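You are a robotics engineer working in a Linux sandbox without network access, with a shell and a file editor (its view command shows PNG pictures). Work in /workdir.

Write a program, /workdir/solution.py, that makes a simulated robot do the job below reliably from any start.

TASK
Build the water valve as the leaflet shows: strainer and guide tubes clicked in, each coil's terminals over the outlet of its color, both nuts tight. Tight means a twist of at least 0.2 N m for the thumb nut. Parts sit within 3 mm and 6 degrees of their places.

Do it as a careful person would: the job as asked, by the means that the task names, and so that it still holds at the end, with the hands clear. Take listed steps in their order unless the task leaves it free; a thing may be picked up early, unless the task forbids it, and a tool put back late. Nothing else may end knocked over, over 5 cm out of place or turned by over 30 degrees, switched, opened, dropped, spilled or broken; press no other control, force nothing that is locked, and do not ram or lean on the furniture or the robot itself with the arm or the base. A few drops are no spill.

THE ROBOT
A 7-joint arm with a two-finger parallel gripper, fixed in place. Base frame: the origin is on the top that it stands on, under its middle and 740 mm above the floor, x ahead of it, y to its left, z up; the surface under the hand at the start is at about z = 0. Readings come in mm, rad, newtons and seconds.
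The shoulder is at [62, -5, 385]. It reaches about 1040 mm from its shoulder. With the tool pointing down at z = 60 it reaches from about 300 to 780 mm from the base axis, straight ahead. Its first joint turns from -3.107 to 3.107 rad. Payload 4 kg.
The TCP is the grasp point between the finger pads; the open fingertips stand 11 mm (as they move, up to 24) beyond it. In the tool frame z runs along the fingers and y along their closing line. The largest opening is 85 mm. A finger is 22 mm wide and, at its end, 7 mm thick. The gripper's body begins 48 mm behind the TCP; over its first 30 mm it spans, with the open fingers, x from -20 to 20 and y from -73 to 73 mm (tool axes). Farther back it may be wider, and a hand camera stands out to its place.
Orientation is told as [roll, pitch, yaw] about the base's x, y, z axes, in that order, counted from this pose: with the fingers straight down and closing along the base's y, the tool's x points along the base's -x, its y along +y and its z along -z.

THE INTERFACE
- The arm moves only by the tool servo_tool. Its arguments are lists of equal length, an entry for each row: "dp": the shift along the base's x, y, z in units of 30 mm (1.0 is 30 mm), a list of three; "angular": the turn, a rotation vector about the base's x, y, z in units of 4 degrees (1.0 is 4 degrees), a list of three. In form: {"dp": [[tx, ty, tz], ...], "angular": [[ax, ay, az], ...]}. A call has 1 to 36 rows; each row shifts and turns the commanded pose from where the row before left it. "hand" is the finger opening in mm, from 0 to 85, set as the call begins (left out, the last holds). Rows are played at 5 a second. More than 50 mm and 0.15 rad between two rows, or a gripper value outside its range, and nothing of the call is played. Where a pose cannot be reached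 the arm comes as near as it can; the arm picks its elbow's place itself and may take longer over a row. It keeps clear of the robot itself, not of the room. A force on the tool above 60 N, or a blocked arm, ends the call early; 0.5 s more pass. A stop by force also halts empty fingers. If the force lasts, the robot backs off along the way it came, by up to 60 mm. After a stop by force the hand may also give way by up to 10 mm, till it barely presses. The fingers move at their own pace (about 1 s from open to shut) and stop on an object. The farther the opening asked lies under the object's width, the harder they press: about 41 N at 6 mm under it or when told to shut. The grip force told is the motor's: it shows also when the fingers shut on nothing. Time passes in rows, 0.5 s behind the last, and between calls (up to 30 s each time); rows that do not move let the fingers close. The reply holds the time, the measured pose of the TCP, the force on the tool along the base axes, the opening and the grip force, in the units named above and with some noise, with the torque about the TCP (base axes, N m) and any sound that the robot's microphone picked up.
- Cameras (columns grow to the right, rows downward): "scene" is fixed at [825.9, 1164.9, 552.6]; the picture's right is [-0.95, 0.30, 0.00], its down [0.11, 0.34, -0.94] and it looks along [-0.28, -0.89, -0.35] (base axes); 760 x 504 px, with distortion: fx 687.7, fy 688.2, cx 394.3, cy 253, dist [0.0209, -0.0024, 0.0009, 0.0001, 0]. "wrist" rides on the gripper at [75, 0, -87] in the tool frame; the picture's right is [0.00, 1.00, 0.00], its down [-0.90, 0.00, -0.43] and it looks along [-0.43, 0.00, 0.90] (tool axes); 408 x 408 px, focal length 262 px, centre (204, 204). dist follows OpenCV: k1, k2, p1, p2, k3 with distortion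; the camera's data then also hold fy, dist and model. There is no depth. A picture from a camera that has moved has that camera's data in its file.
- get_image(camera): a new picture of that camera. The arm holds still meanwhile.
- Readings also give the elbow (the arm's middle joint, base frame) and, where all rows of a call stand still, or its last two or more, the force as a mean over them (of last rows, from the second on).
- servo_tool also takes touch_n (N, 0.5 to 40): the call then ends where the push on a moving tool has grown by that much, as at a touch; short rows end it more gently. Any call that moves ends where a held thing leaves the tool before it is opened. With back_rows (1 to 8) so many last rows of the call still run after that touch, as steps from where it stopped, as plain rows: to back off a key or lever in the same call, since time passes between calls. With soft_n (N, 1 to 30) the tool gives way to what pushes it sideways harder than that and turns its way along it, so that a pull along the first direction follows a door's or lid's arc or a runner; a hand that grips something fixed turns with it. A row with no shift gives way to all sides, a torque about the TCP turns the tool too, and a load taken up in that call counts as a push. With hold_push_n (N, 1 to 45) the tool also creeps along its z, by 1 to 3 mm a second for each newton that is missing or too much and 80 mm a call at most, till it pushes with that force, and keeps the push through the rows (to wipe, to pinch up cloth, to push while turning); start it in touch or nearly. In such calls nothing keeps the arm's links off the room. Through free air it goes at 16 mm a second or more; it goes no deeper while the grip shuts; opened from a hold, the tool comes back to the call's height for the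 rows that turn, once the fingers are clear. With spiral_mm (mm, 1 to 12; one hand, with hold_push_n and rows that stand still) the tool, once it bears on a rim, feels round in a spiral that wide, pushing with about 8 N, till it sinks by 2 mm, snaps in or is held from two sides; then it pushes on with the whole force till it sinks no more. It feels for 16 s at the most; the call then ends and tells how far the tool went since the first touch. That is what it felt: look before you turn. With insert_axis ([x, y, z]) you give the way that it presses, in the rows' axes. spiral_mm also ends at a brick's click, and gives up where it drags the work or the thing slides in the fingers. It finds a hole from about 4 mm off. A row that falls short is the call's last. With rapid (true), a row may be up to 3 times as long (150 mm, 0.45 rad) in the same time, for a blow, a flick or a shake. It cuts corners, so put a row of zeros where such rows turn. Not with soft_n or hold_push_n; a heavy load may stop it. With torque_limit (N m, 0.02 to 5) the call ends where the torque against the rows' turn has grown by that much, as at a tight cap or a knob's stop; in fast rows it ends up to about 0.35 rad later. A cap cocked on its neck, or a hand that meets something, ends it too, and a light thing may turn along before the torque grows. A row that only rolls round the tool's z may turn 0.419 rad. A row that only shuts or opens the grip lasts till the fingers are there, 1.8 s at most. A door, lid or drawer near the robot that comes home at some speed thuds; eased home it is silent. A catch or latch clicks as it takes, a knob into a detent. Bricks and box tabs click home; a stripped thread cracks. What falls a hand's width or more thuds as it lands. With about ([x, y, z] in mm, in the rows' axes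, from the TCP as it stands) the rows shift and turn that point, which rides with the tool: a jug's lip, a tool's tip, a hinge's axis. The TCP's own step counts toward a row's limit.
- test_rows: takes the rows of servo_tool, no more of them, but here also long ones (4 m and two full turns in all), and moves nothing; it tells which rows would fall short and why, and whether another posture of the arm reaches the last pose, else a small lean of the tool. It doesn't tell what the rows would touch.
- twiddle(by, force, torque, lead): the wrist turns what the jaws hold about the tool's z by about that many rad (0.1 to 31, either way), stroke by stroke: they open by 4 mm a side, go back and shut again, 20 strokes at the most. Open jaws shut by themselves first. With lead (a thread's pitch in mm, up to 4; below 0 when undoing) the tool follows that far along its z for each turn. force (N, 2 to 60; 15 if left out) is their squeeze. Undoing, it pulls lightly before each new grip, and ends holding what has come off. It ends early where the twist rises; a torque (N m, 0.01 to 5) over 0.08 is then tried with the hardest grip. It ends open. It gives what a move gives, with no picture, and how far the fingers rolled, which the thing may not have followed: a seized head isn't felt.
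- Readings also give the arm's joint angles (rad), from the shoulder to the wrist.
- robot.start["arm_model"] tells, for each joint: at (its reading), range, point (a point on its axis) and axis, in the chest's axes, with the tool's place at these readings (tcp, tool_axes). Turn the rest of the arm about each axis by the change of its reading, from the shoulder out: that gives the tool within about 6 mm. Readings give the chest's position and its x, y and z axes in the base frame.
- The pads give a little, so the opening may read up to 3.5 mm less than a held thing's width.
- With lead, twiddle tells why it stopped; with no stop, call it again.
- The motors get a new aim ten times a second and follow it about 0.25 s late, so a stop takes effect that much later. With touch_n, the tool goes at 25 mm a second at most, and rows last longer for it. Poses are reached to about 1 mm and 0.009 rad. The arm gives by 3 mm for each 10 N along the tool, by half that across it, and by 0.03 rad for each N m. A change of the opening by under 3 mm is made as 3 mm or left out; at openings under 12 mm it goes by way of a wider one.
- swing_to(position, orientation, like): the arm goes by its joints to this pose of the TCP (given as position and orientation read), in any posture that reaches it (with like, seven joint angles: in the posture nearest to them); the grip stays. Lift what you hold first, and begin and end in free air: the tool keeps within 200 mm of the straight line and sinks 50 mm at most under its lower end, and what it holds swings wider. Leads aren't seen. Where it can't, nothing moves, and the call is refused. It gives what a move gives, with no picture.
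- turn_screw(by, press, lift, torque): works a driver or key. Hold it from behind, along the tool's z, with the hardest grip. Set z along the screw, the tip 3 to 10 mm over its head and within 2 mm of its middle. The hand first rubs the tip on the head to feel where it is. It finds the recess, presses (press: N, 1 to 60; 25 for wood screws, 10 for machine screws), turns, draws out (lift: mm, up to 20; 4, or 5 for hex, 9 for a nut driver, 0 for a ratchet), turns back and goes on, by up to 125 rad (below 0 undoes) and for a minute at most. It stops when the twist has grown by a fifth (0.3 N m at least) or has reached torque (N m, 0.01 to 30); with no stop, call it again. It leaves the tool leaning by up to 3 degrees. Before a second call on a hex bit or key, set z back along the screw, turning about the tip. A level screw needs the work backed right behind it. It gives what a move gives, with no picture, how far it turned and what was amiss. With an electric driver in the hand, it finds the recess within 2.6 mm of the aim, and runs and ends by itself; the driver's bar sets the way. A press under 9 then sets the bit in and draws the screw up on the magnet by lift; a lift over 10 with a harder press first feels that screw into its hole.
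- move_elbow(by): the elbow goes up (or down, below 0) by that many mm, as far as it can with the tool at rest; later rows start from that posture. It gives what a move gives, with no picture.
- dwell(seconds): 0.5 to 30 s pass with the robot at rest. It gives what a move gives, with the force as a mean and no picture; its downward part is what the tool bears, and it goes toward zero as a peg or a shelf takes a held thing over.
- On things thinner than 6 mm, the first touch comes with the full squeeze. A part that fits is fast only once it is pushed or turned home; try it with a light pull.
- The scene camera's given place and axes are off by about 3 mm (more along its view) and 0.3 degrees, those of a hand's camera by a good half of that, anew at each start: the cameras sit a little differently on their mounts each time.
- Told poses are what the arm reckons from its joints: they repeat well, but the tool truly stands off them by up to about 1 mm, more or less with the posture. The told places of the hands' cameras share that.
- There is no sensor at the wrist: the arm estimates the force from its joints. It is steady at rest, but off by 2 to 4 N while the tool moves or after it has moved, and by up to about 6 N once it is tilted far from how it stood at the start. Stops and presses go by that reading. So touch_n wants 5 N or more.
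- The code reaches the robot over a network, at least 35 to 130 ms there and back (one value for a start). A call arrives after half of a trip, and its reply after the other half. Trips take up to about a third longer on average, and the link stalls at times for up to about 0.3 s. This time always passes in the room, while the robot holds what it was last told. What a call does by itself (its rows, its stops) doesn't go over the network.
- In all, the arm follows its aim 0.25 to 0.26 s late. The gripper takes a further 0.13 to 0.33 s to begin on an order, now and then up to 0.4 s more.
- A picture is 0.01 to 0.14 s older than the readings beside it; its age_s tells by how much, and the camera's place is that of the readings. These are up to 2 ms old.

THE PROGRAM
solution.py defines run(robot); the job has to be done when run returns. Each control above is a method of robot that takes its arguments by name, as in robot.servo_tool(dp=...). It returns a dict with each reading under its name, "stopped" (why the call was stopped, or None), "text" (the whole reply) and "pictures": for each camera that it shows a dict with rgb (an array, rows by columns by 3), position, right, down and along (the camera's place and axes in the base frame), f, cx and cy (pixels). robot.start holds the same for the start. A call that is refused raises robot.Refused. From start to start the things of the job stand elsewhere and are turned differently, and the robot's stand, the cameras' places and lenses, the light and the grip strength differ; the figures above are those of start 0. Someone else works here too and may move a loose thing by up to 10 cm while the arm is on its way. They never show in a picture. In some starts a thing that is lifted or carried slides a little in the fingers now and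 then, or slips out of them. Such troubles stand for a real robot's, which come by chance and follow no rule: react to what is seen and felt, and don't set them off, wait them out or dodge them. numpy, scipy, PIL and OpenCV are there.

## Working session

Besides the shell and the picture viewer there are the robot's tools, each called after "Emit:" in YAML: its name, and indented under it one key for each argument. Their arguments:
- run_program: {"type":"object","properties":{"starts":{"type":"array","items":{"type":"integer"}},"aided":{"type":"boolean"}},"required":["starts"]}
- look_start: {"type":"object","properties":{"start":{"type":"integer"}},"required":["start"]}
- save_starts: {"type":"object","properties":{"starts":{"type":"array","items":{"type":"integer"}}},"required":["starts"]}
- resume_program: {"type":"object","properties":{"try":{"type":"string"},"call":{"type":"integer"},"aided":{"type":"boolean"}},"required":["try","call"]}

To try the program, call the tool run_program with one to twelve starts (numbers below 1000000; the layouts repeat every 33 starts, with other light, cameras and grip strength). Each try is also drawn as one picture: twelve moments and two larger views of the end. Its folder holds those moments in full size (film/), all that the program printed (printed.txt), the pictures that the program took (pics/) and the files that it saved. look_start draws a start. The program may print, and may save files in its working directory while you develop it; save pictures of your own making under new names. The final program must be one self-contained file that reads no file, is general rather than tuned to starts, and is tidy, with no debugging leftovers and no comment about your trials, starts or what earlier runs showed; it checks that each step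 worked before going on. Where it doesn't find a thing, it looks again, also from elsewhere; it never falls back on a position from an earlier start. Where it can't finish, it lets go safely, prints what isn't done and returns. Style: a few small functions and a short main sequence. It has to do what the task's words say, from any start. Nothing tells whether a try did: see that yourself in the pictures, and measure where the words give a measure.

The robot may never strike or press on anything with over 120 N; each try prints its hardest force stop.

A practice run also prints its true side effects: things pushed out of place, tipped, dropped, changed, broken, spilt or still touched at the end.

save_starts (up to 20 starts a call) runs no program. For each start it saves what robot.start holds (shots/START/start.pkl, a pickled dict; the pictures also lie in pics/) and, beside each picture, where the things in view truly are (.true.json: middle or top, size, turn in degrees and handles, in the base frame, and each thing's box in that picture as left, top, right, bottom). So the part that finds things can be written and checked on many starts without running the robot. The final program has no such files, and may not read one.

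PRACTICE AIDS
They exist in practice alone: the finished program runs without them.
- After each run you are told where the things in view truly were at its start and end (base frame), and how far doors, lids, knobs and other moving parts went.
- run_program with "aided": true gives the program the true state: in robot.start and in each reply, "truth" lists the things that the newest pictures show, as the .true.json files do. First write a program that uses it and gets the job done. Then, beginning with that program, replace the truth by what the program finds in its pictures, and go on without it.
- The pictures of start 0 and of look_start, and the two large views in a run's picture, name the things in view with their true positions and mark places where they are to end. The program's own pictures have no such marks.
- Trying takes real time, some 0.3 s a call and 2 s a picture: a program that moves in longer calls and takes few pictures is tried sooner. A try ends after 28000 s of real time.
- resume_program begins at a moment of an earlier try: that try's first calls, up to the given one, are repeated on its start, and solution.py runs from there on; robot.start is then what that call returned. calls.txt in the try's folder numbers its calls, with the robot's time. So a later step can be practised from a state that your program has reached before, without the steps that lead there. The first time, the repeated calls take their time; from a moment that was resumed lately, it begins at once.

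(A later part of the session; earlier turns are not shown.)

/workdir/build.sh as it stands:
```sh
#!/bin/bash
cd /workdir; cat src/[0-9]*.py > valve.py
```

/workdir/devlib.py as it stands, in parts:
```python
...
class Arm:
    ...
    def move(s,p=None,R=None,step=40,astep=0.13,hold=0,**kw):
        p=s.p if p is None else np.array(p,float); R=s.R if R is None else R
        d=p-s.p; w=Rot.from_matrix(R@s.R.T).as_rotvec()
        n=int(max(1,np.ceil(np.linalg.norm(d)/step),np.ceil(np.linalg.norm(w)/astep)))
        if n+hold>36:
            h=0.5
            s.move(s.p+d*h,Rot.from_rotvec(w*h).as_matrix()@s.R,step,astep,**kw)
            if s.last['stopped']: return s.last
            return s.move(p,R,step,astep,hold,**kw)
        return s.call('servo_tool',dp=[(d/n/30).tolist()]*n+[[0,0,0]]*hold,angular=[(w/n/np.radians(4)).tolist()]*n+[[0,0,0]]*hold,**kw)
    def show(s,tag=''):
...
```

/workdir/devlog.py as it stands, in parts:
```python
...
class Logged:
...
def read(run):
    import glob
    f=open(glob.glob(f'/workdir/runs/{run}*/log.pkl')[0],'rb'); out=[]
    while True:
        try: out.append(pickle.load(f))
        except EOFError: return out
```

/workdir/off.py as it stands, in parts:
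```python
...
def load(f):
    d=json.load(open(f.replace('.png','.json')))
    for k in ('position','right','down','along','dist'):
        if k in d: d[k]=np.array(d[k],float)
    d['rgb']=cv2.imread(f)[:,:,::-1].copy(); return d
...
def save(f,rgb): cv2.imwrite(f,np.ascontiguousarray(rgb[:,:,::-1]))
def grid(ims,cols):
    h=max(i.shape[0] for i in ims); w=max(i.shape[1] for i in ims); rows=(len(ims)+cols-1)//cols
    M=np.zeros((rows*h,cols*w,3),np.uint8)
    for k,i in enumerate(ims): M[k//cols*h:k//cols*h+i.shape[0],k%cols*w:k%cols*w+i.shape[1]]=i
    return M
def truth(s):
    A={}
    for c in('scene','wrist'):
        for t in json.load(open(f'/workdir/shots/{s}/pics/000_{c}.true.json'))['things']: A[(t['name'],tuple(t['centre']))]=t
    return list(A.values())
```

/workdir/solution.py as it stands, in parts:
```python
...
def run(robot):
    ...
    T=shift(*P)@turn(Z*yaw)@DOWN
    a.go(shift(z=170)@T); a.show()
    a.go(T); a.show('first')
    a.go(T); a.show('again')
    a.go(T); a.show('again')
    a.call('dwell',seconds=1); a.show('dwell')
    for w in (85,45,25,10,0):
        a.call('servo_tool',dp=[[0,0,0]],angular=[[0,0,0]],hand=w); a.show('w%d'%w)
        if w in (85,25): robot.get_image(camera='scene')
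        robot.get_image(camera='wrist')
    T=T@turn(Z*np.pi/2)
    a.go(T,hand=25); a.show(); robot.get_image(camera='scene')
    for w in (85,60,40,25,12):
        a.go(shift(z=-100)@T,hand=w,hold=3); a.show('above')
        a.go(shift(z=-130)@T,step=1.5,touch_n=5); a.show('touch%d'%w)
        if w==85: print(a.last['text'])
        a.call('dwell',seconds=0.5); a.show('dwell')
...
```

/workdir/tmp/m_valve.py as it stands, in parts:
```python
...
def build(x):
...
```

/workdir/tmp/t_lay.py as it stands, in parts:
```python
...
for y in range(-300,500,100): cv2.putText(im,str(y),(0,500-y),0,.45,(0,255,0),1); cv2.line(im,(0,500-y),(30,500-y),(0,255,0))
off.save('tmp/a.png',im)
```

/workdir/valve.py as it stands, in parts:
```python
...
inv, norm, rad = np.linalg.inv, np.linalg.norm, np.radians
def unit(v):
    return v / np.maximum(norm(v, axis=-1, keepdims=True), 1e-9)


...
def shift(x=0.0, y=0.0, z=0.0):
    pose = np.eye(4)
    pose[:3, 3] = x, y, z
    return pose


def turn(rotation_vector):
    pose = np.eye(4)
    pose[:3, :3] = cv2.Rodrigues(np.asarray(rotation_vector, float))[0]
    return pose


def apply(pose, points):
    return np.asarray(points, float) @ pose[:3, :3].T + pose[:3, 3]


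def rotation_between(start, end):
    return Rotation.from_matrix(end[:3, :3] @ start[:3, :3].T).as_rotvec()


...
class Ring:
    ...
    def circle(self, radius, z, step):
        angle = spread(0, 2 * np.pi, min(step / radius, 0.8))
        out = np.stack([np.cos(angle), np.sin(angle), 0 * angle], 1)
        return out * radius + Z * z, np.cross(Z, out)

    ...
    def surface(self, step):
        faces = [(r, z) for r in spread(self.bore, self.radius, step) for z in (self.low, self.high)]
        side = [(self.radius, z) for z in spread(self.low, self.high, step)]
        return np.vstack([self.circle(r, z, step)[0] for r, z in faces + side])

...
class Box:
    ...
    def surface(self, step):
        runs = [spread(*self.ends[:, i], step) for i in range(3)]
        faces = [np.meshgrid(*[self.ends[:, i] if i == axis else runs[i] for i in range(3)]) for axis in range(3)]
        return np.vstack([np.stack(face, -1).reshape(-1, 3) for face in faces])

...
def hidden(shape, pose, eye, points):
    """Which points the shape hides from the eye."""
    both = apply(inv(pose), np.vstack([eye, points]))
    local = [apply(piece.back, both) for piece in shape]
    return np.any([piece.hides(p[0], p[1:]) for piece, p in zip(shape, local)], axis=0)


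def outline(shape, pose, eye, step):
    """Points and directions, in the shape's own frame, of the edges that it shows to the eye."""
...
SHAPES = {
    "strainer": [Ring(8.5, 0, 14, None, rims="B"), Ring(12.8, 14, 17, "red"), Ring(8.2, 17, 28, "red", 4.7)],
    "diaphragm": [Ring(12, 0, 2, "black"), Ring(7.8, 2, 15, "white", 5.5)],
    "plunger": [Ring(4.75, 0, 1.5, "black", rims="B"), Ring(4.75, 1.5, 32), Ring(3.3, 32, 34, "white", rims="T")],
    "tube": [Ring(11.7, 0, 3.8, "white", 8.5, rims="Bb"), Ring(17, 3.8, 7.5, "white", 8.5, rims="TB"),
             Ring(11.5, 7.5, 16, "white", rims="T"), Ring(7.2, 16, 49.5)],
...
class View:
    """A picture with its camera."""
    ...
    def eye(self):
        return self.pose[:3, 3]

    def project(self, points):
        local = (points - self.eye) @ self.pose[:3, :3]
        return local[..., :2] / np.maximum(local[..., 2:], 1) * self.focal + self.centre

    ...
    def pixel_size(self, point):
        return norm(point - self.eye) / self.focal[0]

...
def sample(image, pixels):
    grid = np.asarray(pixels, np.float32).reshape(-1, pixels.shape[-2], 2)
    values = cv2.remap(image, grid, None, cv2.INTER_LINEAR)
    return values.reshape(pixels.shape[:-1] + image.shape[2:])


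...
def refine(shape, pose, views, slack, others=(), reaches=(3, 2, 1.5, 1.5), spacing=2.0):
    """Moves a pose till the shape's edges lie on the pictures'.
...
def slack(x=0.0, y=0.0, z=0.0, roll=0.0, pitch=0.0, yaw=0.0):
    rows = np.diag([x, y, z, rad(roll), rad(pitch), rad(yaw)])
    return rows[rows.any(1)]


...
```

Emit:
run_program:
  starts: [1]

```text
start 1: the program ran to its end; ended at 110 s after 58 calls; force stops 0; side effects: none; picture: runs/007_start1/film.png
truly, at the start (base frame, mm): diaphragm middle [348.0, 2.0, 8.0], turned 50.0 degrees; valve plunger middle [680.0, 40.0, 17.0], turned -8.0 degrees; blue coil middle [234.0, -311.0, 14.0], turned 161.0 degrees; diaphragm middle [405.0, 237.0, 8.0], turned 47.0 degrees; valve plunger middle [377.0, 49.0, 17.0], turned 45.0 degrees; green coil middle [155.0, -405.0, 14.0], turned -57.0 degrees; diaphragm middle [568.0, -72.0, 8.0], turned 43.0 degrees; valve plunger middle [368.0, 89.0, 17.0], turned -108.0 degrees; brown coil middle [184.0, -26.0, 14.0], turned -150.0 degrees; coil yoke middle [53.0, -312.0, 7.0], turned -119.0 degrees; guide tube middle [613.0, 125.0, 12.0], turned -76.0 degrees; guide tube middle [428.0, -140.0, 12.0], turned 68.0 degrees; guide tube middle [692.0, -118.0, 12.0], turned 164.0 degrees; thumb nut middle [382.0, -245.0, 9.0], turned -15.0 degrees; thumb nut middle [290.0, -288.0, 9.0], turned -110.0 degrees; inlet strainer middle [334.0, 197.0, 14.0], turned 135.0 degrees
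truly, at the end (base frame, mm): diaphragm middle [348.0, 2.0, 8.0], turned 50.0 degrees; valve plunger middle [680.0, 40.0, 17.0], turned -8.0 degrees; blue coil middle [234.0, -311.0, 14.0], turned 161.0 degrees; diaphragm middle [405.0, 237.0, 8.0], turned 47.0 degrees; valve plunger middle [377.0, 49.0, 17.0], turned 45.0 degrees; green coil middle [155.0, -405.0, 14.0], turned -57.0 degrees; diaphragm middle [568.0, -72.0, 8.0], turned 43.0 degrees; valve plunger middle [368.0, 89.0, 17.0], turned -108.0 degrees; brown coil middle [184.0, -26.0, 14.0], turned -150.0 degrees; coil yoke middle [53.0, -312.0, 7.0], turned -119.0 degrees; guide tube middle [613.0, 125.0, 12.0], turned -76.0 degrees; guide tube middle [428.0, -140.0, 12.0], turned 68.0 degrees; guide tube middle [692.0, -118.0, 12.0], turned 164.0 degrees; thumb nut middle [382.0, -245.0, 9.0], turned -15.0 degrees; thumb nut middle [290.0, -288.0, 9.0], turned -110.0 degrees; inlet strainer middle [334.0, 197.0, 14.0], turned 135.0 degrees
12.5 0.0 q [0.654, 1.079, -0.967, 1.487, 0.661, 1.023, 1.873] spin 2.26  
rnd [ 0. -0.] t 66.2 p [193.3, 324.4, 151.1] err [-0.62  0.23  1.1  -0.08 -0.24  0.02] F [-0.7, 0.4, 0.6] w 12.5 0.1 q [0.833, 0.604, -0.478, 2.149, 0.571, 0.513, 0.628] spin 1.19  
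rnd [ 0.05 -0.22] t 71.2 p [593.1, 231.9, 149.7] err [-1.45 -0.93 -0.3  -0.03  0.48 -0.14] F [-0.5, -0.8, -3.6] w 12.5 0.1 q [0.387, 0.792, 0.012, 1.59, -0.119, 0.55, -0.279] spin -0.40  
rnd [0. 0.] t 73.7 p [433.1, 88.8, 149.9] err [-0.   -0.13 -0.1   0.47 -0.42  0.26] F [-0.8, 0.7, -3.6] w 12.5 0.2 q [0.089, 0.595, -0.187, 2.058, 0.208, 0.497, 0.41] spin 0.60  
rnd [0.53 0.2 ] t 76.5 p [548.8, 380.1, 149.5] err [-0.24  0.23 -0.5  -0.39  0.03  0.1 ] F [-2.5, 0.5, -2.2] w 12.5 0.1 q [0.298, 1.316, -0.565, 0.628, 0.058, 1.541, 0.894] spin 0.78  
rnd [-0.  0.] t 78.9 p [296.0, 388.7, 150.7] err [ 0.25 -0.47  0.7   0.4  -0.36  0.09] F [-2.0, 0.5, 0.1] w 12.5 0.0 q [0.878, 0.695, -0.218, 1.817, 0.236, 0.646, -0.075] spin 0.13  
rnd [0.43 0.48] t 82.9 p [464.7, 261.0, 150.2] err [ 0.19  0.42  0.2   0.14  0.24 -0.15] F [-2.2, 0.1, -1.8] w 12.5 0.1 q [0.342, 1.098, -0.065, 1.084, -0.265, 1.529, -0.469] spin -0.74  
rnd [ 0. -0.] t 85.5 p [335.9, 338.3, 150.4] err [-0.5  -0.06  0.4  -0.04  0.11  0.13] F [-1.5, 2.0, -2.0] w 12.5 0.2 q [0.873, 0.658, -0.014, 1.876, 0.016, 0.609, -0.572] spin -0.56  
rnd [ 0.14 -0.46] t 91.6 p [182.5, 392.4, 150.8] err [-0.03 -0.26  0.8  -0.06 -0.06  0.02] F [-0.9, 0.7, -2.6] w 12.5 0.0 q [1.279, 0.583, 0.211, 2.416, 0.833, -0.421, 1.016] spin 1.73  
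rnd [ 0. -0.] t 97.6 p [231.1, 376.1, 150.7] err [-0.34 -1.42  0.7   0.05 -0.16 -0.16] F [-1.0, -1.5, -1.7] w 12.5 0.1 q [1.187, 0.621, 0.063, 1.96, -0.063, 0.56, -0.791] spin -0.85  
rnd [ 0.33 -0.3 ] t 102.8 p [498.2, 176.2, 150.2] err [ 0.31  1.13  0.2   0.03 -0.01 -0.01] F [-1.4, 1.3, -3.0] w 12.5 0.1 q [0.117, 0.67, -0.017, 2.032, -1.059, 0.435, -1.103] spin -2.33  
rnd [-0.  0.] t 106.9 p [371.7, 256.1, 150.5] err [-0.74  0.61  0.5  -0.04 -0.11 -0.02] F [-0.4, 0.0, -1.8] w 12.5 0.1 q [0.808, 0.613, 0.175, 1.995, -0.19, 0.55, -0.864] spin -1.05  
rnd [ 0.49 -0.15] t 109.5 p [276.5, 340.7, 150.5] err [ 0.47 -0.53  0.5   0.22  0.07  0.23] F [-2.2, 3.2, -1.5] w 12.5 0.1 q [0.504, 0.696, -0.159, 2.054, -0.792, 0.592, -0.962] spin -2.05  
elbow t 110.5 p [276.2, 340.9, 149.8] err [ 0.47 -0.53  0.5   0.22  0.07  0.23] F [-2.6, 3.1, -1.8] w 12.5 0.1 q [0.503, 0.7, -0.161, 2.056, -0.794, 0.59, -0.958] spin -2.05  REACH
224.00710535049438
```

```bash
cd /workdir; cut -c1-600 runs/007*/printed.txt | head -n -16 | tr -s ' '
```

```text
 t 7.8 p [430.2, 379.7, 298.6] err [ 0.2 -0.3 -1.4 -0.31 -0.11 0.08] F [-1.2, 1.4, -1.9] w 85.2 0.1 q [0.654, 0.628, -0.251, 1.351, 0.162, 1.187, 0.199] spin 0.32 
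first t 9.4 p [429.7, 380.2, 130.7] err [-0.3 0.2 0.7 0.13 0.26 -0.15] F [-0.7, 2.1, -0.9] w 85.2 0.1 q [0.672, 0.853, -0.208, 1.531, 0.215, 0.782, 0.154] spin 0.32 
again t 10.2 p [430.7, 379.4, 130.6] err [ 0.7 -0.6 0.6 0.13 0.26 -0.15] F [-0.6, 2.6, -0.9] w 85.2 0.0 q [0.67, 0.853, -0.208, 1.531, 0.215, 0.78, 0.155] spin 0.32 
again t 11.0 p [429.4, 379.6, 129.5] err [-0.6 -0.4 -0.5 -0.1 -0.21 -0.15] F [-1.0, 1.9, -1.0] w 85.2 0.0 q [0.681, 0.852, -0.199, 1.538, 0.222, 0.771, 0.145] spin 0.32 
dwell t 12.6 p [429.4, 379.7, 129.6] err [-0.6 -0.4 -0.5 -0.1 -0.21 -0.15] F [-1.0, 1.8, -1.0] w 85.2 0.0 q [0.681, 0.852, -0.201, 1.538, 0.222, 0.771, 0.145] spin 0.32 
w85 t 13.4 p [429.4, 379.7, 129.6] err [-0.6 -0.4 -0.5 -0.1 -0.21 -0.15] F [-1.1, 1.9, -0.9] w 85.2 0.0 q [0.681, 0.852, -0.201, 1.538, 0.222, 0.771, 0.145] spin 0.32 
w45 t 15.3 p [429.4, 379.7, 129.5] err [-0.6 -0.4 -0.5 -0.1 -0.21 -0.15] F [-1.3, 1.4, -1.1] w 45.2 0.1 q [0.679, 0.852, -0.202, 1.538, 0.223, 0.773, 0.152] spin 0.33 
w25 t 16.8 p [429.4, 379.7, 129.5] err [-0.6 -0.4 -0.5 -0.1 -0.21 -0.15] F [-1.3, 1.4, -1.0] w 25.2 0.0 q [0.679, 0.852, -0.202, 1.538, 0.223, 0.771, 0.152] spin 0.33 
w10 t 18.4 p [429.4, 379.7, 129.5] err [-0.6 -0.4 -0.5 -0.1 -0.21 -0.15] F [-1.4, 1.5, -1.0] w 10.5 0.0 q [0.679, 0.852, -0.202, 1.538, 0.223, 0.771, 0.152] spin 0.33 
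w0 t 19.7 p [429.4, 379.7, 129.5] err [-0.6 -0.4 -0.5 -0.1 -0.21 -0.15] F [-1.4, 1.5, -1.0] w 0.0 29.9 q [0.679, 0.852, -0.202, 1.538, 0.223, 0.771, 0.152] spin 0.33 
 t 23.2 p [429.6, 379.3, 129.3] err [-0.4 -0.7 -0.7 -0.1 0.05 -0.46] F [-2.2, -0.3, -1.8] w 24.8 0.1 q [0.922, 0.843, 0.213, 1.545, -0.223, 0.78, -1.079] spin -1.26 
above t 25.1 p [429.6, 380.6, 30.2] err [-0.4 0.6 0.2 -0.05 0.15 0.28] F [-0.8, 0.4, -1.4] w 85.2 0.1 q [0.895, 1.028, 0.168, 1.543, -0.258, 0.595, -1.042] spin -1.25 
touch85 t 29.2 p [430.2, 380.8, 12.0] err [ 0.2 0.8 12. -0.17 -0.36 0.28] F [-1.0, 0.3, -0.9] w 85.2 0.1 q [0.899, 1.063, 0.166, 1.539, -0.262, 0.559, -1.04] spin -1.25 stopped in row 17: the force on the tool changed by as much as was asked; the commanded pose now lies on the row's line, as far along as the tool got 
time: 29.2
position: [430.2, 380.8, 12.0]
orientation: [0.0, 0.007, 2.695]
ft_force: [-1.0, 0.3, -0.9]
moment: [0.05, -0.36, 0.21]
width: 85.2
finger_force: 0.1
joint angles: [0.899, 1.063, 0.166, 1.539, -0.262, 0.559, -1.04]
elbow: [293.9, 284.9, 588.2]
joints allow a turn about the tool's z of: [2.618, -5.061]
chest position: [0.0, 0.1, 384.8]
chest axes: [[1.0, 0.0, 0.0], [0.0, 1.0, 0.0], [0.0, 0.0, 1.0]]
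stopped in row 17: the force on the tool changed by as much as was asked; the commanded pose now lies on the row's line, as far along as the tool got
dwell t 30.3 p [430.2, 381.1, 12.0] err [ 0.2 0.8 12. -0.17 -0.36 0.28] F [-0.7, 0.8, -1.3] w 85.2 0.2 q [0.899, 1.065, 0.166, 1.538, -0.262, 0.56, -1.042] spin -1.25 
above t 31.7 p [429.1, 379.4, 29.3] err [-0.9 -0.6 -0.7 -0.05 0.15 -0.23] F [-1.4, -1.5, -4.5] w 60.5 0.1 q [0.895, 1.028, 0.168, 1.548, -0.262, 0.592, -1.044] spin -1.25 
touch60 t 34.2 p [429.7, 380.0, 19.5] err [-0.3 0. 19.5 0.1 -0.05 -0.23] F [-0.9, -0.3, -3.2] w 60.5 0.1 q [0.894, 1.047, 0.164, 1.546, -0.265, 0.571, -1.04] spin -1.25 stopped in row 10: the force on the tool changed by as much as was asked; the commanded pose now lies on the row's line, as far along as the tool got 
dwell t 35.3 p [429.8, 380.1, 19.5] err [-0.3 0. 19.5 0.1 -0.05 -0.23] F [-0.7, -0.4, -2.9] w 60.5 0.0 q [0.892, 1.047, 0.164, 1.545, -0.265, 0.571, -1.04] spin -1.25 
above t 36.7 p [430.2, 379.1, 30.3] err [ 0.2 -0.9 0.3 0.15 0.05 0.28] F [-0.1, -1.3, -3.3] w 40.5 0.1 q [0.892, 1.025, 0.166, 1.552, -0.26, 0.586, -1.035] spin -1.24 
touch40 t 39.1 p [430.5, 379.8, 23.3] err [ 0.5 -0.2 23.3 0.1 -0.05 0.28] F [-1.2, -0.9, -3.0] w 40.5 0.0 q [0.892, 1.04, 0.164, 1.545, -0.262, 0.578, -1.033] spin -1.24 stopped in row 9: the force on the tool changed by as much as was asked; the commanded pose now lies on the row's line, as far along as the tool got 
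dwell t 40.2 p [430.1, 378.9, 23.3] err [ 0.5 -0.2 23.3 0.1 -0.05 0.28] F [-1.2, -0.1, -3.7] w 40.5 0.0 q [0.89, 1.038, 0.162, 1.55, -0.262, 0.574, -1.033] spin -1.24 
above t 41.6 p [430.2, 379.8, 29.9] err [ 0.2 -0.2 -0.1 0.15 0.05 -0.23] F [-1.5, 0.9, -2.8] w 25.2 0.0 q [0.895, 1.026, 0.168, 1.548, -0.264, 0.588, -1.042] spin -1.25 
touch25 t 43.6 p [430.4, 380.4, 24.8] err [ 0.4 0.4 24.8 0. 0. -0.23] F [-0.7, 0.8, 0.2] w 25.2 0.1 q [0.897, 1.038, 0.169, 1.543, -0.265, 0.585, -1.044] spin -1.25 stopped in row 7: the force on the tool changed by as much as was asked; the commanded pose now lies on the row's line, as far along as the tool got 
dwell t 44.8 p [430.4, 380.3, 24.8] err [ 0.4 0.4 24.8 0. 0. -0.23] F [-0.3, 1.0, -1.0] w 25.2 0.1 q [0.897, 1.038, 0.169, 1.543, -0.264, 0.585, -1.044] spin -1.25 
above t 46.2 p [429.7, 379.8, 29.5] err [-0.3 -0.2 -0.5 -0.1 0.05 0.28] F [-1.1, 1.3, -1.4] w 12.5 0.1 q [0.897, 1.028, 0.169, 1.546, -0.26, 0.592, -1.038] spin -1.25 
touch12 t 48.1 p [429.9, 380.1, 25.0] err [-0.1 0.1 25. -0.1 0.05 0.28] F [-0.6, 0.9, -1.2] w 12.5 0.0 q [0.895, 1.037, 0.168, 1.543, -0.262, 0.585, -1.037] spin -1.25 stopped in row 7: the force on the tool changed by as much as was asked; the commanded pose now lies on the row's line, as far along as the tool got 
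dwell t 49.2 p [429.9, 380.2, 25.0] err [-0.1 0.1 25. -0.1 0.05 0.28] F [-0.5, 1.2, -1.5] w 12.5 0.1 q [0.895, 1.037, 0.168, 1.543, -0.262, 0.585, -1.037] spin -1.25 
+0.3 t 51.4 p [430.2, 379.4, 130.2] err [-1.3 -0.5 0.1 0.1 -0.18 -0.35] F [-0.5, -0.1, -2.2] w 12.5 0.0 q [0.922, 0.84, 0.213, 1.55, -0.227, 0.775, -1.072] spin -1.26 
+0.3 t 52.2 p [430.1, 379.4, 130.0] err [-1.3 -0.5 0.1 0.1 -0.18 -0.35] F [-0.7, -0.2, -2.4] w 12.5 0.0 q [0.922, 0.84, 0.215, 1.55, -0.227, 0.775, -1.072] spin -1.26 
+0.3 t 53.0 p [430.1, 379.4, 130.1] err [-1.3 -0.5 0.1 0.1 -0.18 -0.35] F [-0.7, -0.1, -2.2] w 12.5 0.0 q [0.922, 0.84, 0.213, 1.55, -0.227, 0.775, -1.072] spin -1.26 
+0.3 t 53.8 p [431.2, 379.8, 130.1] err [-1.3 -0.5 0.1 0.1 -0.18 -0.35] F [-0.7, -0.2, -2.6] w 12.5 0.0 q [0.922, 0.841, 0.215, 1.545, -0.227, 0.778, -1.072] spin -1.25 
{'stopped': None, 'text': 'would fall short: row 2, 3 (row 2: joint 4 at its end (1 is at the shoulder); short by 191.0 mm and 0.0 rad; another posture of the arm reaches the last pose)', 'would fall short': 'row 2, 3 (row 2: joint 4 at its end (1 is at the shoulder); short by 191.0 mm and 0.0 rad; another posture of the arm reaches the last pose)', 'pictures': {}}
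{'stopped': None, 'text': 'would fall short: row 3, 4, 5, 6 (row 3: joint 7 at its end (1 is at the shoulder); short by 0.0 mm and 0.419 rad; another posture of the arm reaches the last pose)', 'would fall short': 'row 3, 4, 5, 6 (row 3: joint 7 at its end (1 is at the shoulder); short by 0.0 mm and 0.419 rad; another posture of the arm reaches the last pose)', 'pictures': {}}
{'stopped': None, 'text': 'every row is in reach', 'every row is in reach': '', 'pictures': {}}
{'stopped': None, 'text': 'would fall short: row 1, 2 (row 1: joint 4 at its end (1 is at the shoulder); short by 5.0 mm and 0.0 rad; no clear posture reaches the last pose from here; it does with the tool turned by [-0.471, 0.227, 0.0] rad about the base axes)', 'would fall short': 'row 1, 2 (row 1: joint 4 at its end (1 is at the shoulder); short by 5.0 mm and 0.0 rad; no clear posture reaches the last pose from here; it does with the tool turned by [-0.471, 0.227, 0.0] rad about the base axes)', 'pictures': {}}
```

```bash
cd /workdir; cat > tmp/t_hand.py <<'E'
from valve import *
import off,devlog
DOWN=np.diag([-1.,1,-1,1])
def pose(r): return shift(*r['position'])@turn(Rotation.from_euler('xyz',r['orientation']).as_rotvec())@DOWN
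L=devlog.read('007'); ims=[];W=[]
for n,name,kw,r,t in L:
    if 'position' in r: T=pose(r); w=r['width']
    if name=='get_image' and kw['camera']=='scene':
        v=View(r['pictures']['scene']); e=apply(inv(T),v.eye); ax=1 if abs(e[0])>abs(e[1]) else 0
        u,z=np.meshgrid(np.arange(-130,130,.5),np.arange(-330,40,.5)); P=np.zeros(u.shape+(3,)); P[...,ax]=u; P[...,2]=z
        im=sample(v.rgb,v.project(apply(T,P))); im=(255*(im/255)**.55).astype(np.uint8)
        for k in range(-120,130,20): cv2.line(im,(2*(k+130),0),(2*(k+130),739),(0,255,255) if k else (255,0,0),1) if k%40==0 else None; cv2.putText(im,str(k),(2*(k+130),735),0,.35,(0,0,255))
        for k in range(-320,40,40): cv2.line(im,(0,2*(k+330)),(519,2*(k+330)),(0,255,255),1); cv2.putText(im,str(k),(0,2*(k+330)),0,.35,(0,0,255))
        ims.append(im); print(e.round(),w)
    if name=='get_image' and kw['camera']=='wrist':
        W.append(cv2.resize((255*(r['pictures']['wrist']['rgb'][200:]/255)**.55).astype(np.uint8),(520,265),interpolation=cv2.INTER_CUBIC))
off.save('tmp/a.png',np.vstack([off.grid(ims,3),off.grid(W,3)]))
# pinv prediction
M=L[0][3]['arm_model']; chest=np.array(L[0][3]['chest position'])
pts=np.array(M['point'])+chest; axs=unit(np.array(M['axis'])); at=np.array(M['at']); T0=shift(*np.array(M['tcp'])+chest); T0[:3,:3]=Rotation.from_matrix(np.array(M['tool_axes']).T).as_matrix()
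def fk(q):
    T=np.eye(4); P=[];A=[]
    for p,a,d in zip(pts,axs,q-at):
        P.append(apply(T,p));A.append(T[:3,:3]@a); T=T@shift(*p)@turn(a*d)@shift(*-p)
    return T@T0,np.array(P),np.array(A)
def follow(q,path,Wt):
    for G in path:
        for k in range(3):
            T,P,A=fk(q); J=np.vstack([np.cross(A,T[:3,3]-P).T/300,A.T]); e=np.r_[(G[:3,3]-T[:3,3])/300,rotation_between(T,G)]
            q=q+Wt*(J.T@np.linalg.solve((J*Wt)@J.T+1e-4*np.eye(6),e))
    return q
prev=None
for n,name,kw,r,t in L:
    if name=='servo_tool' and len(kw['dp'])>8 and 'touch_n' not in kw:
        q=np.array(prev['joint angles']); T=fk(q)[0]; path=[]
        for d,a in zip(kw['dp'],kw['angular']):
            T=shift(*T[:3,3]+30*np.array(d))@turn(np.array(a)*rad(4))@shift(*-T[:3,3])@T; path.append(T)
        print(len(path),'%.1fs'%(r['time']-prev['time']),'fk err %.1f'%norm(fk(np.array(r['joint angles']))[0][:3,3]-r['position']),'moved',(np.array(r['joint angles'])-q).round(2),'err',(follow(q,path,np.ones(7))-r['joint angles']).round(2))
    if 'joint angles' in r: prev=r
print(fk(np.zeros(7))[1].round(),fk(np.zeros(7))[2].round(2),fk(np.zeros(7))[0].round(2))
E
python3 tmp/t_hand.py
```

```text
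[ 466.    0. -213.] 85.2
[ 466.    4. -213.] 25.2
[  -4. -466. -215.] 24.8
36 7.8s fk err 0.8 moved [ 0.38  0.02 -1.12 -0.19  0.64 -0.03  2.67] err [ 0.01 -0.    0.01 -0.   -0.01  0.    0.01]
14 3.5s fk err 0.5 moved [ 0.24 -0.01  0.42  0.01 -0.45  0.01 -1.23] err [-0.   -0.   -0.   -0.    0.   -0.    0.01]
26 6.3s fk err 0.6 moved [-0.36 -0.11 -0.81  0.36  0.86 -0.08  2.13] err [-0.    0.    0.    0.   -0.01 -0.    0.  ]
11 2.8s fk err 0.7 moved [ 0.09  0.35 -0.37 -0.42  0.03  0.33  0.82] err [-0.   -0.01  0.    0.01  0.01 -0.01 -0.01]
13 3.3s fk err 0.5 moved [ 0.18 -0.48  0.49  0.66 -0.09 -0.51 -1.25] err [-0.01  0.   -0.01 -0.    0.    0.    0.  ]
22 5.0s fk err 0.6 moved [-0.45  0.19  0.49 -0.56 -0.69  0.04 -0.91] err [ 0.    0.    0.    0.   -0.   -0.01  0.01]
9 2.5s fk err 0.5 moved [-0.3  -0.2  -0.2   0.47  0.33 -0.05  0.69] err [ 0.01  0.    0.01 -0.01 -0.    0.01 -0.  ]
10 2.8s fk err 0.7 moved [ 0.21  0.72 -0.38 -1.43 -0.15  1.04  0.48] err [-0.01 -0.   -0.01  0.01  0.   -0.01 -0.  ]
17 4.0s fk err 0.7 moved [-0.54  0.4   0.15 -0.73 -0.5   0.88 -0.39] err [ 0. -0.  0.  0.  0. -0.  0.]
10 2.6s fk err 0.6 moved [ 0.53 -0.44  0.05  0.79  0.28 -0.92 -0.1 ] err [-0. -0.  0. -0. -0.  0.  0.]
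27 6.1s fk err 0.7 moved [ 0.41 -0.08  0.22  0.54  0.82 -1.03  1.59] err [ 0.02  0.01  0.03  0.    0.02 -0.02 -0.02]
27 6.0s fk err 0.5 moved [-0.09  0.04 -0.15 -0.46 -0.9   0.98 -1.81] err [ 0.    0.    0.01 -0.   -0.01 -0.    0.01]
23 5.2s fk err 0.6 moved [-1.07  0.05 -0.08  0.07 -1.   -0.13 -0.31] err [-0.  0.  0. -0.  0.  0.  0.]
17 4.1s fk err 0.9 moved [ 0.69 -0.06  0.19 -0.04  0.87  0.12  0.24] err [-0.   -0.   -0.01 -0.    0.   -0.   -0.  ]
10 2.6s fk err 1.1 moved [-0.3   0.08 -0.33  0.06 -0.6   0.04 -0.1 ] err [ 0.  0.  0.  0. -0. -0. -0.]
[[ 6.000e+01  0.000e+00  2.560e+02]
 [ 6.000e+01 -5.000e+00  3.850e+02]
 [ 6.000e+01 -1.200e+01  5.950e+02]
 [ 6.000e+01 -5.000e+00  8.060e+02]
 [ 6.000e+01  1.000e+00  1.014e+03]
 [ 6.000e+01  1.000e+00  1.120e+03]
 [ 6.000e+01  1.000e+00  1.287e+03]] [[ 0.  0.  1.]
 [-0.  1.  0.]
 [ 0.  0. -1.]
 [-0.  1. -0.]
 [ 0.  0. -1.]
 [-0.  1.  0.]
 [ 0. -0. -1.]] [[-1.00000e+00  0.00000e+00 -0.00000e+00  6.00900e+01]
 [-0.00000e+00 -1.00000e+00  0.00000e+00  1.47000e+00]
 [-0.00000e+00  0.00000e+00  1.00000e+00  1.42949e+03]
 [ 0.00000e+00  0.00000e+00  0.00000e+00  1.00000e+00]]
```

View /workdir/tmp/a.png

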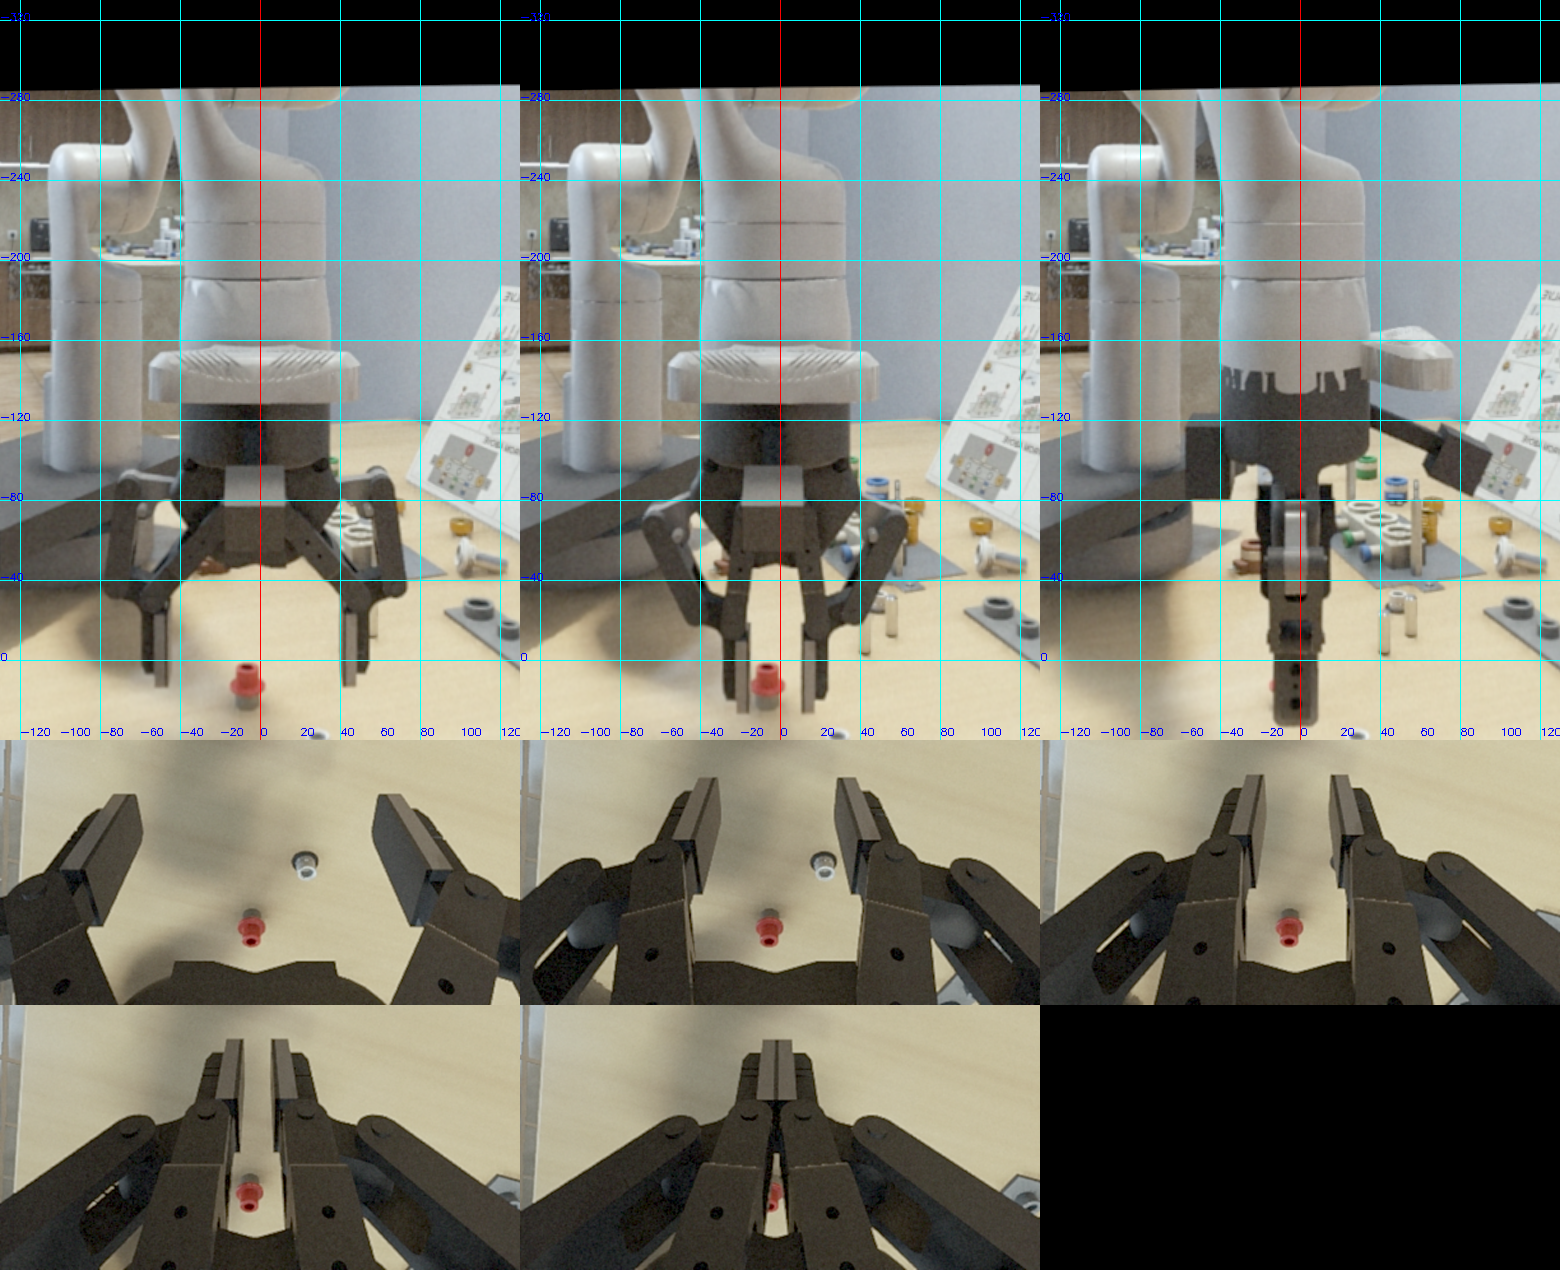

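```bash
cd /workdir
cat > offv.py <<'E'
from valve import *
import off,pickle
KIND={'diaphragm':'diaphragm','valve plunger':'plunger','guide tube':'tube','inlet strainer':'strainer','thumb nut':'nut','blue coil':'blue coil','green coil':'green coil','brown coil':'brown coil','coil yoke':'yoke'}
def true_pose(t):
    k=KIND[t['name']]
    return shift(*t['centre'])@turn(Z*rad(t['yaw']))@turn(X*rad(t['tilt']))@shift(0,3.6 if 'coil' in k else 0,-t['size'][2]/2)
def start(s): return pickle.load(open(f'/workdir/shots/{s}/start.pkl','rb'))
def trues(s): return [(KIND[t['name']],true_pose(t)) for t in off.truth(s) if t['name'] in KIND]
def overlay(view,items,zoom=2,step=2,gamma=.75):
    im=cv2.resize(view.rgb,None,fx=zoom,fy=zoom,interpolation=cv2.INTER_CUBIC); im=(255*np.clip(im/255,0,1)**gamma).astype(np.uint8)
    for sh,T,*rest in items:
        P,_=outline(sh,T,view.eye,step*view.pixel_size(T[:3,3])); uv=(view.project(apply(T,P))+.5)*zoom-.5
        for q in uv[(abs(uv)<5000).all(1)]: cv2.circle(im,(int(round(q[0])),int(round(q[1]))),0 if zoom<3 else 1,rest[1] if len(rest)>1 else (255,0,255),-1)
        if rest and len(uv) and (abs(uv)<5000).all(): cv2.putText(im,rest[0],(int(uv[:,0].max()),int(uv[:,1].min())),0,.4,(0,255,255))
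    return im
E
cat > tmp/t_col.py <<'E'
from offv import *
import collections
V=pickle.load(open('tmp/V.pkl','rb'))
S=collections.defaultdict(list); tab=[]
def chroma(rgb): L=np.log(rgb+8); return np.stack([L[...,0]-L[...,1],L[...,2]-L[...,1],L.mean(-1)],-1)
for s in range(33):
    v=View(start(s)['pictures']['wrist']); v.free[235:]=0
    G=apply(V[s],np.array([(x,y,0) for x in range(-550,500,10) for y in range(-330,170,10)])); px=v.project(G); px=px[sample(v.free,px)>.9]
    C=chroma(v.smooth); w=sample(C,px); ref=np.median(w,0); tab.append(ref); S['wood']+=list((w-ref)[::20])
    for k,T in trues(s):
        if sample(v.free,v.project(T[None,:3,3]))[0]<1: continue
        T=refine(SHAPES[k],T,[v],slack(2,2))
        for pc in SHAPES[k]:
            if not pc.paint: continue
            P=apply(T@pc.pose,pc.surface(2.0)); P=P[~hidden(SHAPES[k],T,v.eye,P)]; px=v.project(P); px=px[sample(v.free,px)>.9]
            if len(px)>3: c=sample(C,px)-ref; S[k+' '+pc.paint]+=list(c[np.random.default_rng(0).choice(len(c),12)])
print(np.percentile(tab,[0,10,50,90,100],axis=0).round(2))
ims=[]
for k,c in S.items():
    c=np.array(c); print(k,len(c),*np.percentile(c,[10,50,90],axis=0).round(2).T)
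col={'wood':(200,160,100),'strainer red':(255,0,0),'diaphragm black':(90,90,90),'diaphragm white':(255,255,255),'tube white':(255,255,255),'plunger white':(255,0,255),'nut brass':(255,255,0),'blue coil blue':(60,60,255),'green coil green':(0,200,0),'brown coil brown':(0,255,255),'yoke white':(150,150,200)}
a=np.zeros((700,700,3),np.uint8); b=a.copy()
for k in col:
    for u,v,l in S[k]: cv2.circle(a,(int(350+u*220),int(400-v*220)),1,col[k],-1); cv2.circle(b,(int(300+v*220),int(220-l*200)),1,col[k],-1)
off.save('tmp/a.png',np.hstack([a,b]))
E
python3 tmp/t_col.py
```

```text
Traceback (most recent call last):
  File "/workdir/tmp/t_col.py", line 15, in <module>
    P=apply(T@pc.pose,pc.surface(2.0)); P=P[~hidden(SHAPES[k],T,v.eye,P)]; px=v.project(P); px=px[sample(v.free,px)>.9]
                                                                                                  ~~~~~~^^^^^^^^^^^
  File "/workdir/valve.py", line 247, in sample
    grid = np.asarray(pixels, np.float32).reshape(-1, pixels.shape[-2], 2)
ValueError: cannot reshape array of size 0 into shape (0,2)
```

View /workdir/tmp/a.png

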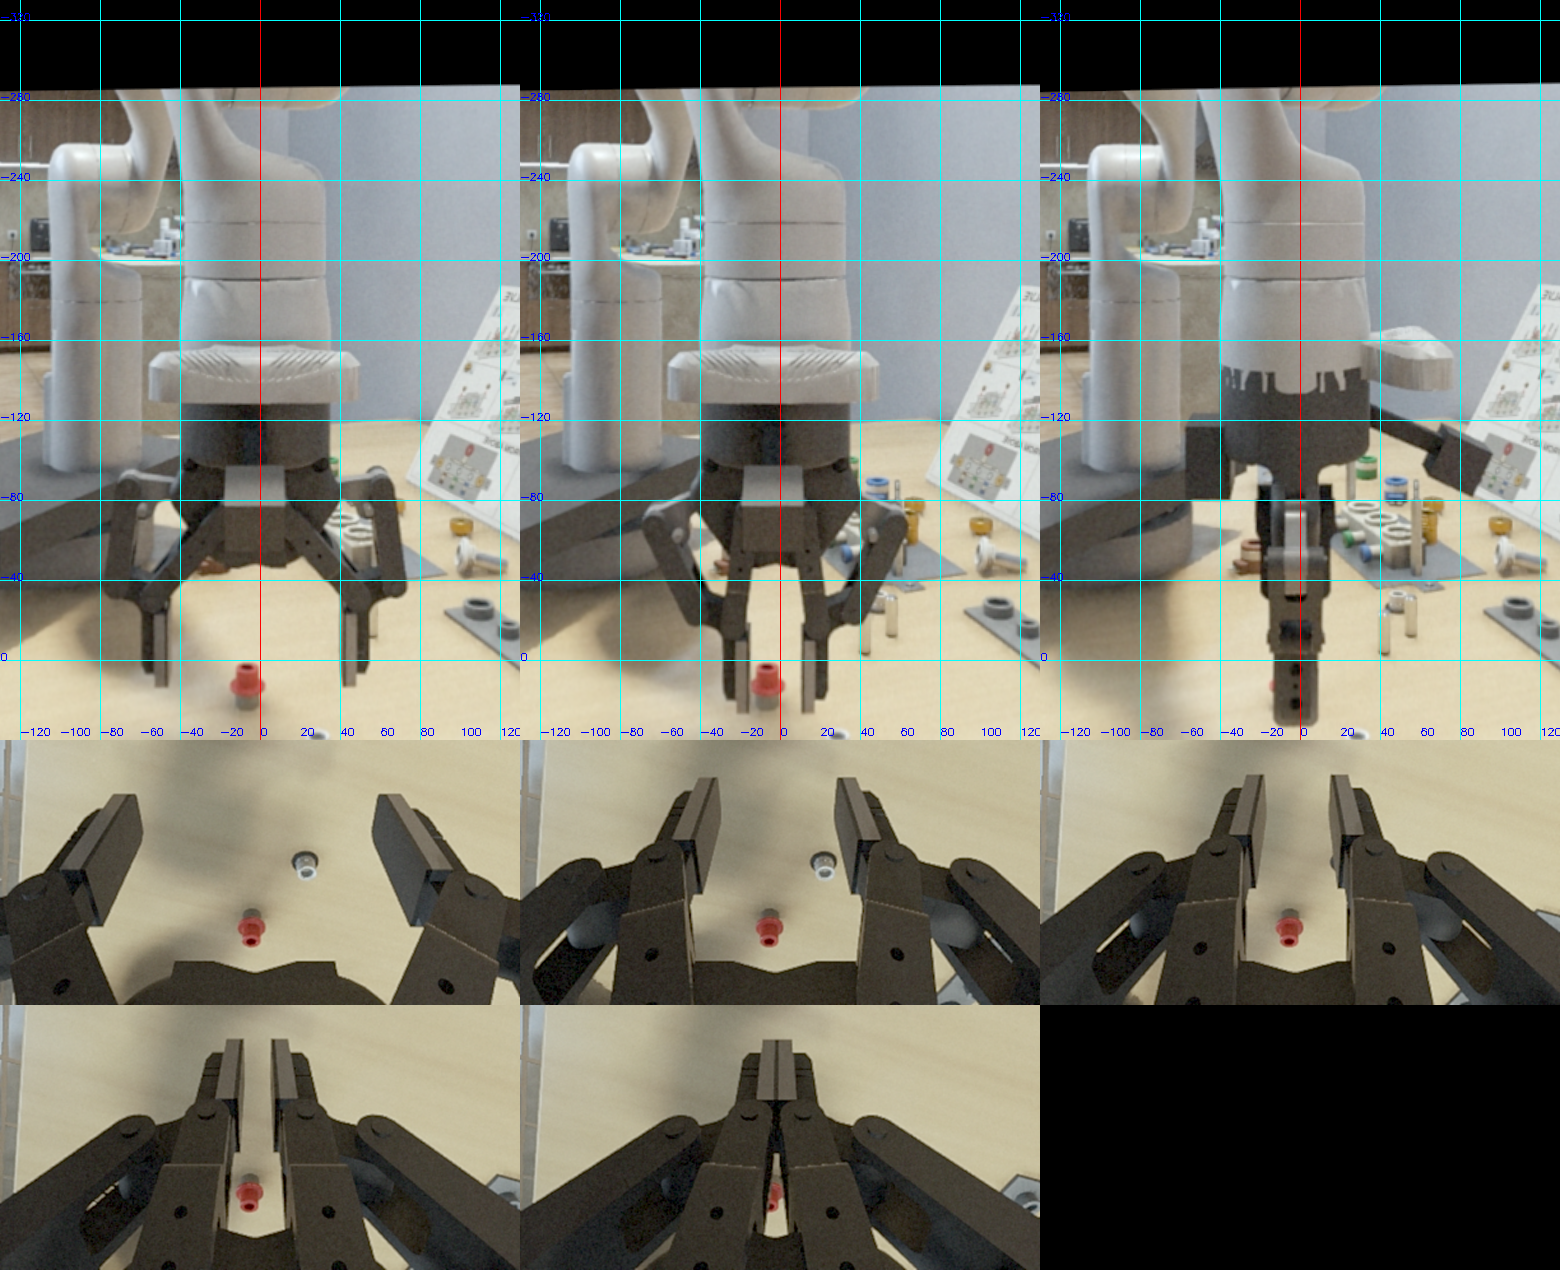

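```bash
cd /workdir; python3 - <<'E'
s=open('src/20_vision.py').read()
s=s.replace('''    grid = np.asarray(pixels, np.float32).reshape(-1, pixels.shape[-2], 2)
''','''    if not pixels.size:
        return np.zeros(pixels.shape[:-1] + image.shape[2:])
    grid = np.asarray(pixels, np.float32).reshape(-1, pixels.shape[-2], 2)
''')
open('src/20_vision.py','w').write(s)
E
./build.sh; rm tmp/a.png; python3 tmp/t_col.py
```

```text
[[ 0.06 -0.38  4.75]
 [ 0.09 -0.34  4.89]
 [ 0.14 -0.3   4.99]
 [ 0.19 -0.27  5.08]
 [ 0.2  -0.24  5.15]]
wood 2665 [-0.1  -0.    0.05] [-0.05  0.    0.2 ] [-0.46  0.    0.12]
diaphragm black 588 [-0.12 -0.01  0.06] [-0.05  0.07  0.24] [-1.24 -0.55  0.02]
diaphragm white 588 [-0.13 -0.09 -0.03] [0.13 0.21 0.26] [-0.77 -0.18  0.17]
plunger black 576 [-0.09  0.05  0.08] [-0.12 -0.06  0.2 ] [-0.63 -0.34 -0.17]
plunger white 540 [-0.14 -0.09 -0.02] [0.13 0.23 0.29] [-0.55 -0.13  0.43]
tube white 1836 [-0.13 -0.09 -0.  ] [0.07 0.2  0.26] [-0.6  -0.02  0.23]
strainer red 504 [0.2  0.65 1.16] [-0.03  0.1   0.24] [-1.12 -0.6  -0.13]
nut brass 264 [0.1  0.18 0.28] [-0.82 -0.65 -0.32] [-1.   -0.73 -0.35]
blue coil blue 360 [-0.44 -0.14  0.02] [0.13 0.4  0.71] [-1.05 -0.41 -0.11]
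brown coil brown 384 [0.03 0.16 0.32] [-0.13 -0.    0.12] [-1.55 -0.72 -0.2 ]
yoke white 36 [-0.17 -0.13  0.01] [0.03 0.27 0.31] [-0.91  0.12  0.45]
green coil green 216 [-0.85 -0.3  -0.02] [-0.3  -0.15 -0.04] [-0.95 -0.59 -0.28]
```

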